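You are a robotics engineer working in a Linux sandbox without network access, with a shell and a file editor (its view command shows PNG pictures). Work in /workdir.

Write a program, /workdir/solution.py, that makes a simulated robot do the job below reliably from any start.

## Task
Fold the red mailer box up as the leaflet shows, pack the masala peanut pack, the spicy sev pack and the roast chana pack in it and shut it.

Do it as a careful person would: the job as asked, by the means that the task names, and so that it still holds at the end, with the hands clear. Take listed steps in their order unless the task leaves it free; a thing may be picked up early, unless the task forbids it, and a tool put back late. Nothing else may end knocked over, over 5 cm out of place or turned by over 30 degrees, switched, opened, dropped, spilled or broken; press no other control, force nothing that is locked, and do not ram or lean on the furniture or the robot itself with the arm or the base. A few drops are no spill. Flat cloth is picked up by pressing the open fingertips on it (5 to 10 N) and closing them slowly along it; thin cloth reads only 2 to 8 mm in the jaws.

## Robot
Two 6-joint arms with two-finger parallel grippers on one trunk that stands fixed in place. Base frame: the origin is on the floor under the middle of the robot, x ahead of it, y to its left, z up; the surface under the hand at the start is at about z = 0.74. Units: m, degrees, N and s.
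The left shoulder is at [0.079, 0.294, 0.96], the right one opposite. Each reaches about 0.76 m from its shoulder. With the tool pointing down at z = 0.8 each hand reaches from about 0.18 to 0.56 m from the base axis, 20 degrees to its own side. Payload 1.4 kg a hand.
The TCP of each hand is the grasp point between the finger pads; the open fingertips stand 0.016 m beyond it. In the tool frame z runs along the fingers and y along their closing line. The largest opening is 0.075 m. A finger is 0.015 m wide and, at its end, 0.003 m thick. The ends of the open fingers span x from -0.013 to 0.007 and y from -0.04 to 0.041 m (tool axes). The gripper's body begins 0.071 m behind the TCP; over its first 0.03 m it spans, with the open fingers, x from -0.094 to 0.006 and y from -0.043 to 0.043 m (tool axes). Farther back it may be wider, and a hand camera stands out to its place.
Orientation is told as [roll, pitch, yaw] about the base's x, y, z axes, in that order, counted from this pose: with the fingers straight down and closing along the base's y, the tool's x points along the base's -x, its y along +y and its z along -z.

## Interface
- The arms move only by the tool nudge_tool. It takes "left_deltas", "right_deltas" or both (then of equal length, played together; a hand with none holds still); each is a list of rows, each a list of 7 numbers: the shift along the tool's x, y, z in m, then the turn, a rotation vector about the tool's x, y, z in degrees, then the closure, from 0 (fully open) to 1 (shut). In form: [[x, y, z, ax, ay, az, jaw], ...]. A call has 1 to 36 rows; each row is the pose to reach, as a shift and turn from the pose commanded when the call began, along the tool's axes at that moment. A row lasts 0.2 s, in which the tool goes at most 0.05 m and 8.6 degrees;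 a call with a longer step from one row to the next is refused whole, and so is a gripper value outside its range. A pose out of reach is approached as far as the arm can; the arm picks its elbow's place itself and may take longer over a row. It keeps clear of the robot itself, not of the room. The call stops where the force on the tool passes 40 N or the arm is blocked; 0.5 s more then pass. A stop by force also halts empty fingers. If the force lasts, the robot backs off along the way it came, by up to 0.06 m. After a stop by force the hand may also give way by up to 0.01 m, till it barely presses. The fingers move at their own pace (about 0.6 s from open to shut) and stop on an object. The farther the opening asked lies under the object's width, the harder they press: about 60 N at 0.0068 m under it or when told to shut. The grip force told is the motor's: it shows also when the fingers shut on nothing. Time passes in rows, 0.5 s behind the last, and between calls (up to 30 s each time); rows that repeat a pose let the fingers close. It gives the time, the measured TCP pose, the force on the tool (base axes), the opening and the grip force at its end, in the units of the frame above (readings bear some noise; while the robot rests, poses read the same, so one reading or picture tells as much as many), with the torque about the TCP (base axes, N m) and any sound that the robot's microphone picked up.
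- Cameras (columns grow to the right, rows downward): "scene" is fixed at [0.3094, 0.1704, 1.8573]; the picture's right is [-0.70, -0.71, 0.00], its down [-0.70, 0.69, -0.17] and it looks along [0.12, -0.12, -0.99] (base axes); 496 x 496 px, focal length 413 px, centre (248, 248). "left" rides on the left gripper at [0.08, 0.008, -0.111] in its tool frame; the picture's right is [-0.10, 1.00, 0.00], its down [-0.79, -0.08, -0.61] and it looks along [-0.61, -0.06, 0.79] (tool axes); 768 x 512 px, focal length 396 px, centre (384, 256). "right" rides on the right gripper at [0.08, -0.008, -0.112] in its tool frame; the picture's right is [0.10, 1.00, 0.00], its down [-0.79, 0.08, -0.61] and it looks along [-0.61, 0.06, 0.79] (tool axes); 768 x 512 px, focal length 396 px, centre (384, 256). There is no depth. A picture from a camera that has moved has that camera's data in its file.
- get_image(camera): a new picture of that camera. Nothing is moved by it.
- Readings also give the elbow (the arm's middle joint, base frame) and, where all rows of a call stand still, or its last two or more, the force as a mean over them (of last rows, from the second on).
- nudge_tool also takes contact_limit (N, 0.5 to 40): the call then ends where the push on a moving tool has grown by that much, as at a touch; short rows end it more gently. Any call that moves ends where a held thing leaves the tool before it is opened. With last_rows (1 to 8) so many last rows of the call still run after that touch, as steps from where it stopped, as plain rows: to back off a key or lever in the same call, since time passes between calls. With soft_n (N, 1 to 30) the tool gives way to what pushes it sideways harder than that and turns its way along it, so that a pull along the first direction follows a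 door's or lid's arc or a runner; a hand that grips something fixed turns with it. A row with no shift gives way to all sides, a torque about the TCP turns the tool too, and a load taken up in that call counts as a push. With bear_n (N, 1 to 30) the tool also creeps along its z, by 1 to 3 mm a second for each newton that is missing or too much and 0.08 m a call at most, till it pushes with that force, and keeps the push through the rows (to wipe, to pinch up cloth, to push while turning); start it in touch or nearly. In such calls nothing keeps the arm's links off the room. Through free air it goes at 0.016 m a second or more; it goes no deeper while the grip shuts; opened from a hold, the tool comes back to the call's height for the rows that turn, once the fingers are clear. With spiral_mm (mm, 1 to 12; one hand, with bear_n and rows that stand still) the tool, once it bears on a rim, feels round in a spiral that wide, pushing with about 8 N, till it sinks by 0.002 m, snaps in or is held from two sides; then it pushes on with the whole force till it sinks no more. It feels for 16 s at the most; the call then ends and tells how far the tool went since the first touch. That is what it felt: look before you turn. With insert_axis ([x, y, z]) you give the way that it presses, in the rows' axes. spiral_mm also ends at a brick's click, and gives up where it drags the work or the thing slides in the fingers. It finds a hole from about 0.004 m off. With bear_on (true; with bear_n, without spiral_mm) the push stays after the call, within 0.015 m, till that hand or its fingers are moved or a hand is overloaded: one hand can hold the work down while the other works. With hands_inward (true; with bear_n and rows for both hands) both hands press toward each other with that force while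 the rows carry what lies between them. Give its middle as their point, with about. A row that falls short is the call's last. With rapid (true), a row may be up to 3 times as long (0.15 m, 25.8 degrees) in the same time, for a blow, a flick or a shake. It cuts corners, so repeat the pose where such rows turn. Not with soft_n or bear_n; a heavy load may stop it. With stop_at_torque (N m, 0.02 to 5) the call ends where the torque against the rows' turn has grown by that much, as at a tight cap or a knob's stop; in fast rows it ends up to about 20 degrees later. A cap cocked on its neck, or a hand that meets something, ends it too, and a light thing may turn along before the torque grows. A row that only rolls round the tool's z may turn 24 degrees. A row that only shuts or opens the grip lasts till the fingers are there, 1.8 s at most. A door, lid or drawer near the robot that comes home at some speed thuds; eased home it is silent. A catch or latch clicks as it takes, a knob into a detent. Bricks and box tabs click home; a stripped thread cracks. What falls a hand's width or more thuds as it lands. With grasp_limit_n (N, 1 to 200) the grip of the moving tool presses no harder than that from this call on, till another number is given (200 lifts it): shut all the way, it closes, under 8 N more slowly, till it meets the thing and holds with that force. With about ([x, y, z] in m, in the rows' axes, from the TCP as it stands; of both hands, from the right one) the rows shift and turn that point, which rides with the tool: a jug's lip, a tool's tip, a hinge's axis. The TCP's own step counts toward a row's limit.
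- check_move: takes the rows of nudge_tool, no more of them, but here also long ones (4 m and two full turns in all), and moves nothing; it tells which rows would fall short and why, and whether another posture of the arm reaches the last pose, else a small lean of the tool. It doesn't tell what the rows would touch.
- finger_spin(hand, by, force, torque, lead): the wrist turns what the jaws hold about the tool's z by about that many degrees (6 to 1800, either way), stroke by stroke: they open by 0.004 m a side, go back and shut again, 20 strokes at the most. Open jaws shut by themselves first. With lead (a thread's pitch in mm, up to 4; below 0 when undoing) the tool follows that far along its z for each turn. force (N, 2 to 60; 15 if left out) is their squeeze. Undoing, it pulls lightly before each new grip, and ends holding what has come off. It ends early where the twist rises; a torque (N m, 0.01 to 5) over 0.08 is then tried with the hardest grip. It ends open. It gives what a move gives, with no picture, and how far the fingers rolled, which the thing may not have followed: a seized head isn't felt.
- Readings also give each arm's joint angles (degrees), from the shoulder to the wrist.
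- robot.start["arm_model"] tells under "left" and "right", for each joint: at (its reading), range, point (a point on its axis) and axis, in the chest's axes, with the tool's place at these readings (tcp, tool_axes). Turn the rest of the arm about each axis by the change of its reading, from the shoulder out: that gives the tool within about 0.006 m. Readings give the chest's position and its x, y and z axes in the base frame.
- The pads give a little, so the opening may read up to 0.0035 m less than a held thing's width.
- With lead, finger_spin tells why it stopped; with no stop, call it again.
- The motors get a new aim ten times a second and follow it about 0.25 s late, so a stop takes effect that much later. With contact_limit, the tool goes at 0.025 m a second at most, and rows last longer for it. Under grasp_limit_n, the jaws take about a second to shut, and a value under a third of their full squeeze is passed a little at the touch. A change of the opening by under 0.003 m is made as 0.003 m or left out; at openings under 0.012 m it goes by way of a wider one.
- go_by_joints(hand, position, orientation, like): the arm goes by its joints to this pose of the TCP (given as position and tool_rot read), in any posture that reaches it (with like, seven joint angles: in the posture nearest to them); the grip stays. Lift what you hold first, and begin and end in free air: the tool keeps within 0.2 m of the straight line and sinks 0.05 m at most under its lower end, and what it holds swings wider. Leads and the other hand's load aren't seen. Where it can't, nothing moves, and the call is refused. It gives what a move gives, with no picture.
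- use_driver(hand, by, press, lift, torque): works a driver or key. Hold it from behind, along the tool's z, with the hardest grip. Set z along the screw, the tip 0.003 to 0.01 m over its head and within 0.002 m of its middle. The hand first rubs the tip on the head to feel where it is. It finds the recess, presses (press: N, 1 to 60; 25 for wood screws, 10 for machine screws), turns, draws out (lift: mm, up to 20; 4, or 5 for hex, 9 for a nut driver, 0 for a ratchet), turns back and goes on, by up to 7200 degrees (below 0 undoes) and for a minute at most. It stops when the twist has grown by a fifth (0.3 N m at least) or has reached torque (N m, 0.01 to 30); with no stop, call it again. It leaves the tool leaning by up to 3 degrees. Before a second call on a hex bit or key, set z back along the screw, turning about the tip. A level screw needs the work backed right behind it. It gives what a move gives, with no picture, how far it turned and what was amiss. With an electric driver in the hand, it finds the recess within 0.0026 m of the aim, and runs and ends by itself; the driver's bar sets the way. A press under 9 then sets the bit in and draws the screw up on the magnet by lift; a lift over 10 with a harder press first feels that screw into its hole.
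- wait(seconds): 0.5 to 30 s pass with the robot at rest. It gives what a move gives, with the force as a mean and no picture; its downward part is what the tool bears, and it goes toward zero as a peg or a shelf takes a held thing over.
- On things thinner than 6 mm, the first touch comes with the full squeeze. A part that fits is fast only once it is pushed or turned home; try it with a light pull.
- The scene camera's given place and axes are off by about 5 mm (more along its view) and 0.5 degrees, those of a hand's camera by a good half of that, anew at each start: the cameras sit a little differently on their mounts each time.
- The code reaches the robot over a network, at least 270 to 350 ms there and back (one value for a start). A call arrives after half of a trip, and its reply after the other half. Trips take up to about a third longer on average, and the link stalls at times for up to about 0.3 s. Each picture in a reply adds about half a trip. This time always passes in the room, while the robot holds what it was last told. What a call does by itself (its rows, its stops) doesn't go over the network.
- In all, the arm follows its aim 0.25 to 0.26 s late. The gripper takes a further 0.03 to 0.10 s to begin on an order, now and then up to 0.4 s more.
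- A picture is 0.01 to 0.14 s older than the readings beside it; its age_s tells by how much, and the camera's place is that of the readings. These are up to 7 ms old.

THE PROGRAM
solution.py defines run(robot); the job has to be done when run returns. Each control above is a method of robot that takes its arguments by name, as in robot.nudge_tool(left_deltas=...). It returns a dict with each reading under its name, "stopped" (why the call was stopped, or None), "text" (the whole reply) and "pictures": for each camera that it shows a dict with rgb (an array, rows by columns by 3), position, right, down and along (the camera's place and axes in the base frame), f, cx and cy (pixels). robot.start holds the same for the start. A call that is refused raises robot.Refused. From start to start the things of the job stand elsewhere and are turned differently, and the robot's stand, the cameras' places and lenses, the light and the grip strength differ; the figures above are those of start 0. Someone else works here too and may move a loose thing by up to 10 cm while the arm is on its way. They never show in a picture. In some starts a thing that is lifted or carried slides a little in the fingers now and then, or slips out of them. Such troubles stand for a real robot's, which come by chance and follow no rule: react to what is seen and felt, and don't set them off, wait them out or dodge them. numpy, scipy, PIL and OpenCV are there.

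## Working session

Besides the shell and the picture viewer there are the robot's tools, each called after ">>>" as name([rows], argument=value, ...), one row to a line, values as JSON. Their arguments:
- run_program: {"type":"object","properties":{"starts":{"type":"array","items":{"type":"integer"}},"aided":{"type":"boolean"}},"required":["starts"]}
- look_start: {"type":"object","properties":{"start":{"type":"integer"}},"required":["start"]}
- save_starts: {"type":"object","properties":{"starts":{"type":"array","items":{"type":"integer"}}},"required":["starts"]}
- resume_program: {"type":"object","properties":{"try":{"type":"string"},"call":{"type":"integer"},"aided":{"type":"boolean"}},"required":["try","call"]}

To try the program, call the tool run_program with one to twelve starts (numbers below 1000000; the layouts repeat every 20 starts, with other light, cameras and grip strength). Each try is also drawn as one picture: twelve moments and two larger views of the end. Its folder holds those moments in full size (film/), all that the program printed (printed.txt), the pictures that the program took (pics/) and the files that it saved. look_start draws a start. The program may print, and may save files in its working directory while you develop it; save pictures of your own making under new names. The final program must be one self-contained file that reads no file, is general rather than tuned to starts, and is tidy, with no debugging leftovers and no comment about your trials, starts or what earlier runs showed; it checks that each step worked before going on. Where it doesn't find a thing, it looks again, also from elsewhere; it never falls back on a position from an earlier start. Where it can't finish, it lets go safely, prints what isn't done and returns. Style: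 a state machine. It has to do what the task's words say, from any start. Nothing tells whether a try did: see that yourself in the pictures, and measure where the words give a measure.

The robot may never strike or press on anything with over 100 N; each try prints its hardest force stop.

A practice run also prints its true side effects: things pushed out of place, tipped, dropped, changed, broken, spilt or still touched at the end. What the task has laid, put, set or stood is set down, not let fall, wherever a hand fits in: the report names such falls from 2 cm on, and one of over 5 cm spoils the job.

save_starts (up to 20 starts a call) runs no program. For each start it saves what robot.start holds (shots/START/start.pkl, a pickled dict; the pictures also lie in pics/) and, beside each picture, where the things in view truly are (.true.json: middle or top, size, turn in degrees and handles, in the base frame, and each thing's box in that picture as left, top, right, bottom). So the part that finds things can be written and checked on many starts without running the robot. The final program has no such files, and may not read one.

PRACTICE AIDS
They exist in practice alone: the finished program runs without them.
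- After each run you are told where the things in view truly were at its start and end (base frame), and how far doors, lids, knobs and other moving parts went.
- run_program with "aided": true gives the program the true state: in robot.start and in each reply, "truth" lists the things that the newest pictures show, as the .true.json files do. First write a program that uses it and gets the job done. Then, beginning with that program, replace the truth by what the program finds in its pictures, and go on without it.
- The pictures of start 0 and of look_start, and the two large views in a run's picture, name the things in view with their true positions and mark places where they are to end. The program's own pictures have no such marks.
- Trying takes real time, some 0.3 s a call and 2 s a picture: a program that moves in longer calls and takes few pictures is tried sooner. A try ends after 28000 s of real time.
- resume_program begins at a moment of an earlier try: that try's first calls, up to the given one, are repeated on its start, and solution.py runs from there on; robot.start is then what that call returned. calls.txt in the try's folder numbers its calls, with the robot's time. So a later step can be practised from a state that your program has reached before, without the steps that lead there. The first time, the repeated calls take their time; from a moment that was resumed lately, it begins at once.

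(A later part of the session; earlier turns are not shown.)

```bash
cd /workdir; wc -l src/*.py t/*.py
```

```text
  307 src/a_arms.py
   80 src/b_box.py
  422 src/c_see.py
  686 src/d_job.py
   74 t/dry.py
   30 t/g1.py
    7 t/g2.py
   29 t/h.py
   98 t/hook.py
   25 t/p0.py
   15 t/p1.py
    8 t/s1.py
 1781 total
```

```bash
cd /workdir; cat src/a_arms.py src/b_box.py
```

```text
"""Fold the red mailer box up, pack the three snack packs in it and shut it.

Lengths are in mm, angles in degrees and forces in N; only the calls to the robot use metres.
The box frame has its origin under the middle of the base, X towards the lid and Y to the left.
"""
import re
from dataclasses import dataclass, replace

import cv2
import numpy as np
from scipy.ndimage import map_coordinates
from scipy.optimize import least_squares
from scipy.spatial.transform import Rotation


class Trouble(Exception):
    """A step did not go as planned."""


# ------------------------------------------------------------------------------------ geometry

def vec(*values):
    return np.array(values, float)


def unit(v):
    return v / np.linalg.norm(v)


def sind(angle):
    return np.sin(np.radians(angle))


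def cosd(angle):
    return np.cos(np.radians(angle))


def heading(v):
    return np.degrees(np.arctan2(v[1], v[0]))


def turn(v):
    """The rotation matrix of a rotation vector."""
    angle = np.linalg.norm(v)
    if angle < 1e-9:
        return np.eye(3)
    K = np.array([[0, -v[2], v[1]], [v[2], 0, -v[0]], [-v[1], v[0], 0]]) / angle
    return np.eye(3) + sind(angle) * K + (1 - cosd(angle)) * K @ K


def rot(axis, angle):
    return turn(unit(axis) * angle)


def turn_of(R):
    return Rotation.from_matrix(R).as_rotvec(degrees=True)


EX, EY, EZ = np.eye(3)
TABLE = 740.0


# ---------------------------------------------------------------------------------------- arms

HANDS = ('left', 'right')
SIDE = {'left': 1, 'right': -1}
OPEN = 75.0
TIP = vec(0, 0, 16)
DOWN = np.diag([-1.0, 1, -1])
JOINT_LOW = vec(-148, -88, 2, -88, 2, -118)
JOINT_HIGH = vec(173, 118, 175, 88, 178, 118)
JOINT_STIFFNESS = vec(80, 80, 80, 10, 10, 10) * 1000  # N mm per radian


def tool(azimuth, slope, roll=0):
    """Fingers towards the azimuth, sloping down; without roll they close level, camera behind."""
    return rot(EZ, azimuth) @ rot(EY, slope - 90) @ DOWN @ rot(EZ, roll)


def foot(hand):
    """Where the arm's first axis passes the shoulder."""
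    return vec(60, 300 * SIDE[hand], 960)


def forward(hand, q):
    """The TCP, the tool's axes, and a point and the axis of each joint."""
    s = SIDE[hand]
    out = vec(cosd(q[0]), -s * sind(q[0]), 0)
    across = vec(-out[1], out[0], 0)

    def link(angle):
        return sind(angle) * out + cosd(angle) * EZ

    shoulder = foot(hand) + 20 * out
    elbow = shoulder + 264 * link(q[1])
    bend = elbow + 245 * link(q[1] + q[2]) + 60 * link(q[1] + q[2] - 90)
    pitch = q[1] + q[2] + q[3]
    wrist, up = bend + 74 * link(pitch), link(pitch - 90)
    z = rot(s * up, q[4] - 90) @ link(pitch)
    x = rot(-s * z, q[5]) @ -up
    points = np.array([foot(hand), shoulder, elbow, bend, wrist, wrist])
    axes = np.array([-s * EZ, across, across, across, s * up, -s * z])
    return wrist + 166 * z + 44 * x, np.c_[x, np.cross(z, x), z], points, axes


def inverse(hand, tcp, R):
    """The joint angles for a pose of the tool; one that is too far gives a stretched arm."""
    s, z = SIDE[hand], R[:, 2]
    wrist = tcp + R @ vec(-44, 0, -166) - foot(hand)
    out = unit(wrist * (1, 1, 0))
    pitch = np.arctan2(-z[2], z @ out)
    r, h = wrist @ out - 20 - 74 * np.cos(pitch), wrist[2] + 74 * np.sin(pitch)
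    upper, fore, span = 264, np.hypot(245, 60), np.hypot(r, h)
    first = np.arctan2(h, r) + np.arccos(np.clip(
        (upper ** 2 + span ** 2 - fore ** 2) / (2 * upper * span), -1, 1))
    second = np.arctan2(h - upper * np.sin(first), r - upper * np.cos(first)) - np.arctan2(60, 245)
    unrolled = -(np.sin(pitch) * out + np.cos(pitch) * EZ)
    return np.degrees([
        -s * np.arctan2(out[1], out[0]), np.pi / 2 - first, first - second, pitch + second,
        np.pi / 2 + s * np.arcsin(np.clip(z @ np.cross(EZ, out), -1, 1)),
        -s * np.arctan2(np.cross(unrolled, R[:, 0]) @ z, unrolled @ R[:, 0])])


def read_pose(reading, hand):
    R = Rotation.from_euler('xyz', reading[hand + '_tool_rot'], degrees=True).as_matrix() @ DOWN
    return vec(*reading[hand + '_position']) * 1000, R


def read_joints(reading, hand):
    return np.delete(reading[hand + '_joint angles'], 2)


def true_pose(reading, hand, offset):
    """The pose of the tool, given how far each joint is from its reading."""
    q, (p, R) = read_joints(reading, hand), read_pose(reading, hand)
    (p0, R0), (p1, R1) = forward(hand, q)[:2], forward(hand, q + offset)[:2]
    return p + p1 - p0, R1 @ R0.T @ R


@dataclass
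class Aim:
    """Where the point `at` of the tool is to be, how the tool is turned, and what it pushes with.

    gap is the opening of the jaws (None keeps it) and pace the longest row on the way there.
    """
    point: np.ndarray
    R: np.ndarray
    at: np.ndarray = (0, 0, 16)
    push: np.ndarray = (0, 0, 0)
    gap: float = None
    pace: float = None

    def __post_init__(self):
        self.point, self.at, self.push = vec(*self.point), vec(*self.at), vec(*self.push)

    @property
    def tcp(self):
        return self.point - self.R @ self.at

    def but(self, **changes):
        return replace(self, **{'gap': None, 'pace': None, **changes})

    def shifted(self, by, **changes):
        return self.but(point=self.point + by, **changes)

    def turned(self, pivot, R, **changes):
        return self.but(point=pivot + R @ (self.point - pivot), R=R @ self.R, **changes)


def leeway(hand, aim):
    """How many degrees the aim leaves to a joint's limit or to a nearly stretched elbow."""
    q = inverse(hand, aim.tcp, aim.R)
    return min((q - JOINT_LOW).min(), (JOINT_HIGH - q).min(), q[2] - 25)


class Arms:
    """Moves the two soft arms by aims in true room coordinates."""

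    def __init__(self, robot):
        self.robot, self.reading = robot, robot.start
        self.offset = {hand: np.zeros(6) for hand in HANDS}
        self.sent = {hand: read_pose(self.reading, hand) for hand in HANDS}
        self.gap = {hand: min(OPEN, self.width(hand)) for hand in HANDS}
        self.aim = {hand: Aim(*self.sent[hand], at=(0, 0, 0)) for hand in HANDS}
        self.unsure = set(HANDS)

    def width(self, hand):
        return self.reading[hand + '_grip_width'] * 1000

    def here(self, hand, **changes):
        """The hand's last aim, moved to where the hand has got to and without a push."""
        p, R = true_pose(self.reading, hand, self.offset[hand])
        return self.aim[hand].but(**{'point': p + R @ self.aim[hand].at, 'push': (0, 0, 0), **changes})

    def where(self, hand):
        return self.here(hand).point

    def joints(self, hand, aim):
        """Joint angles for an aim; at a joint's limit the tool leans so as to keep to the point."""
        low, high = JOINT_LOW + self.offset[hand], JOINT_HIGH + self.offset[hand]
        low[2] = 20
        q = inverse(hand, aim.tcp, aim.R)
        if np.all((low < q) & (q < high)):
            return q

        def miss(q):
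            p, R = forward(hand, q)[:2]
            return np.r_[p + R @ aim.at - aim.point, 0.5 * turn_of(R @ aim.R.T)]

        best = least_squares(miss, np.clip(q, low + 1, high - 1), bounds=(low, high), xtol=1e-4)
        if np.linalg.norm(best.fun[3:]) > 0.5 * 20:
            raise Trouble(f'the {hand} hand cannot reach {aim.point.round()}')
        return best.x

    def command(self, hand, aim):
        """The pose to ask for, so that the joints give way to the aim under its push."""
        q = self.joints(hand, aim)
        _, _, points, axes = forward(hand, q)
        give = np.degrees(np.cross(axes, aim.point - points) @ aim.push / JOINT_STIFFNESS)
        return forward(hand, np.clip(q + give - self.offset[hand], JOINT_LOW, JOINT_HIGH))[:2]

    def rows(self, hand, aims, pace, bend):
        """The poses and openings, row by row, that lead through the aims."""
        rows, (p0, R0), gap0 = [], self.sent[hand], self.gap[hand]
        for aim in aims:
            p, R = self.command(hand, aim)
            gap, v = gap0 if aim.gap is None else aim.gap, turn_of(R0.T @ R)
            n = int(np.ceil(max(1, np.linalg.norm(p - p0) / (aim.pace or pace), np.linalg.norm(v) / bend)))
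            rows += [(p0 + (p - p0) * k, R0 @ turn(v * k), gap0 + (gap - gap0) * k)
                     for k in np.arange(1, n + 1) / n]
            p0, R0, gap0 = p, R, gap
        return rows

    def play(self, paths, pace=40, bend=8, rest=0, **options):
        """Take the hands through their aims side by side, and return the number of clicks heard."""
        rows = {hand: self.rows(hand, aims, pace, bend) for hand, aims in paths.items()}
        self.aim.update({hand: aims[-1] for hand, aims in paths.items()})
        count = max(map(len, rows.values())) + rest
        for hand in rows:
            rows[hand] += rows[hand][-1:] * (count - len(rows[hand]))
        return self.send(rows, count, **options)

    def send(self, rows, count, holding=False, **options):
        """Send rows; a stop is trouble, unless card merely slid from between the fingers."""
        done = clicks = 0
        while done < count:
            last, deltas = min(done + 36, count), {}
            for hand in rows:
                p0, R0 = self.sent[hand]
                deltas[hand + '_deltas'] = [
                    np.r_[R0.T @ (p - p0) / 1000, turn_of(R0.T @ R), np.clip(1 - gap / OPEN, 0, 1)].tolist()
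                    for p, R, gap in rows[hand][done:last]]
            try:
                self.reading = self.robot.nudge_tool(**deltas, **options)
            except self.robot.Refused as refusal:
                raise Trouble(f'a move was refused: {refusal}')
            clicks += str(self.reading.get('heard')).count('click')
            stop = self.reading['stopped'] or '; '.join(
                f'{key}: {text}' for key, text in self.reading.items() if 'reach' in key)
            slid = 'left the tool' in stop and not holding and re.search(r'row (\d+)', stop)
            if slid:
                last = done + max(1, int(slid[1]))
            for hand in rows:
                p, R, self.gap[hand] = rows[hand][last - 1]
                self.sent[hand] = read_pose(self.reading, hand) if stop else (p, R)
            if stop:
                self.unsure |= set(rows)
                if not slid:
                    raise Trouble(stop)
            done = last
        return clicks

    def move(self, hand, *aims, **how):
        return self.play({hand: aims}, **how)

    def jaws(self, hand, gap, force=200):
        """Open or shut the fingers where they are, and wait for them."""
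        return self.send({hand: [(*self.sent[hand], gap)]}, 1, grasp_limit_n=force)

    def settle(self, hand):
        """Command the pose that the hand has, so that later shifts count from a known pose."""
        p, R = read_pose(self.reading, hand)
        angles = Rotation.from_matrix(R @ DOWN).as_euler('xyz', degrees=True)
        try:
            self.reading = self.robot.go_by_joints(
                hand=hand, position=(p / 1000).tolist(), orientation=angles.tolist(),
                like=list(self.reading[hand + '_joint angles']))
        except self.robot.Refused:
            return
        self.sent[hand] = p, R
        self.unsure.discard(hand)

    def swing(self, **goals):
        """Move through free air, along straight lines in the joints."""
        paths = {}
        for hand, aims in goals.items():
            if hand in self.unsure:
                self.settle(hand)
            q0, paths[hand] = inverse(hand, *self.sent[hand]) + self.offset[hand], []
            for aim in aims:
                q, (p0, R0) = self.joints(hand, aim), forward(hand, q0)[:2]
                n = int(np.ceil(max(1, np.linalg.norm(aim.tcp - p0) / 38, np.abs(q - q0).max() / 10,
                                    np.linalg.norm(turn_of(R0.T @ aim.R)) / 7.4)))
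                paths[hand] += [Aim(*forward(hand, q0 + (q - q0) * k / n)[:2], (0, 0, 0), gap=aim.gap)
                                for k in range(1, n)] + [aim]
                q0 = q
        self.play(paths, pace=49, bend=8.5)


# ----------------------------------------------------------------------------------------- box

CARD = 2.7
HALF_X, HALF_Y = 56.4, 93.2


def cut_blank():
    """For each panel its parent, its crease (axis and place) and its outline in the flat blank."""
    def mirrored(half):
        return half + [(x, -y) for x, y in half[::-1]]

    notch = [(-121.6 + 10 * sind(a), 10 * cosd(a)) for a in (0, 25, 50, 75)]
    corner = [(264 + 25 * sind(a), 52 + 25 * cosd(a)) for a in (0, 22, 45, 68, 90)]
    panels = {
        'base': (None, None, mirrored([(-HALF_X, HALF_Y), (HALF_X, HALF_Y)])),
        'front': ('base', (0, -HALF_X), mirrored([(-HALF_X, 89.8), (-121.6, 89.8)] + notch)),
        'back': ('base', (0, HALF_X), mirrored([(HALF_X, 89.8), (121.7, 89.8)])),
        'lid': ('back', (0, 121.7), mirrored([(121.7, 81.6), (230.7, 81.6)])),
        'tuck': ('lid', (0, 230.7), mirrored([(230.7, 77)] + corner))}
    ear = [(60, 89.8), (60, 139), (63, 142), (104, 142), (117.3, 118), (119.5, 89.8)]
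    wing = [(123, 81.6), (128, 100), (138, 113), (151, 124.5), (171, 137), (204, 137), (223.5, 81.6)]
    for side, s in SIDE.items():
        for name, parent, crease, outline in (
                ('front ear', 'front', 89.8, [(-x, y) for x, y in ear]),
                ('back ear', 'back', 89.8, ear),
                ('wing', 'lid', 81.6, wing),
                ('outer', 'base', HALF_Y, [(-58.2, HALF_Y), (-58.2, 158.3), (58.2, 158.3), (58.2, HALF_Y)]),
                ('top', f'{side} outer', 158.3, [(-54, 158.3), (-54, 165.3), (54, 165.3), (54, 158.3)]),
                ('inner', f'{side} top', 165.3, [(-54, 165.3), (-51, 228.3), (51, 228.3), (54, 165.3)])):
            panels[f'{side} {name}'] = parent, (1, s * crease), [(x, s * y) for x, y in outline]
    return panels


def crease_of(name):
    """A point of the panel's crease in the flat blank, and the way from it into the panel."""
    axis, place = PANELS[name][1]
    out = np.eye(3)[axis] * np.sign(place)
    return out * abs(place) + EZ * CARD / 2, out


PANELS = cut_blank()
NAMES = list(PANELS)
CREASES = {name: (crease_of(name)[0], np.cross(crease_of(name)[1], EZ)) for name in NAMES[1:]}


def fold(angles):
    """For each panel the turn and shift that take its flat coordinates to the box frame."""
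    frames = {'base': (np.eye(3), np.zeros(3))}
    for name, (point, axis) in CREASES.items():
        R, t = frames[PANELS[name][0]]
        bend = turn(axis * angles.get(name, 0))
        frames[name] = R @ bend, t + R @ (point - bend @ point)
    return frames


class Box:
    """Where the box stands and how far each crease is folded."""

    def __init__(self, x, y, yaw):
        self.angles = dict.fromkeys(CREASES, 0.0)
        self.place(x, y, yaw)

    def place(self, x, y, yaw):
        self.pose, self.origin, self.R = vec(x, y, yaw), vec(x, y, TABLE), rot(EZ, yaw)

    def world(self, point):
        return self.origin + self.R @ vec(*point)

    def local(self, point):
        return self.R.T @ (point - self.origin)

    def panel(self, name, angles=()):
        """The frame of a panel, with some creases taken to be folded otherwise."""
        return fold({**self.angles, **dict(angles)})[name]

    def aim(self, point, R, push=(0, 0, 0), **more):
        """An aim that is given in the box frame."""
        return Aim(self.world(point), self.R @ R, push=self.R @ vec(*push), **more)
```

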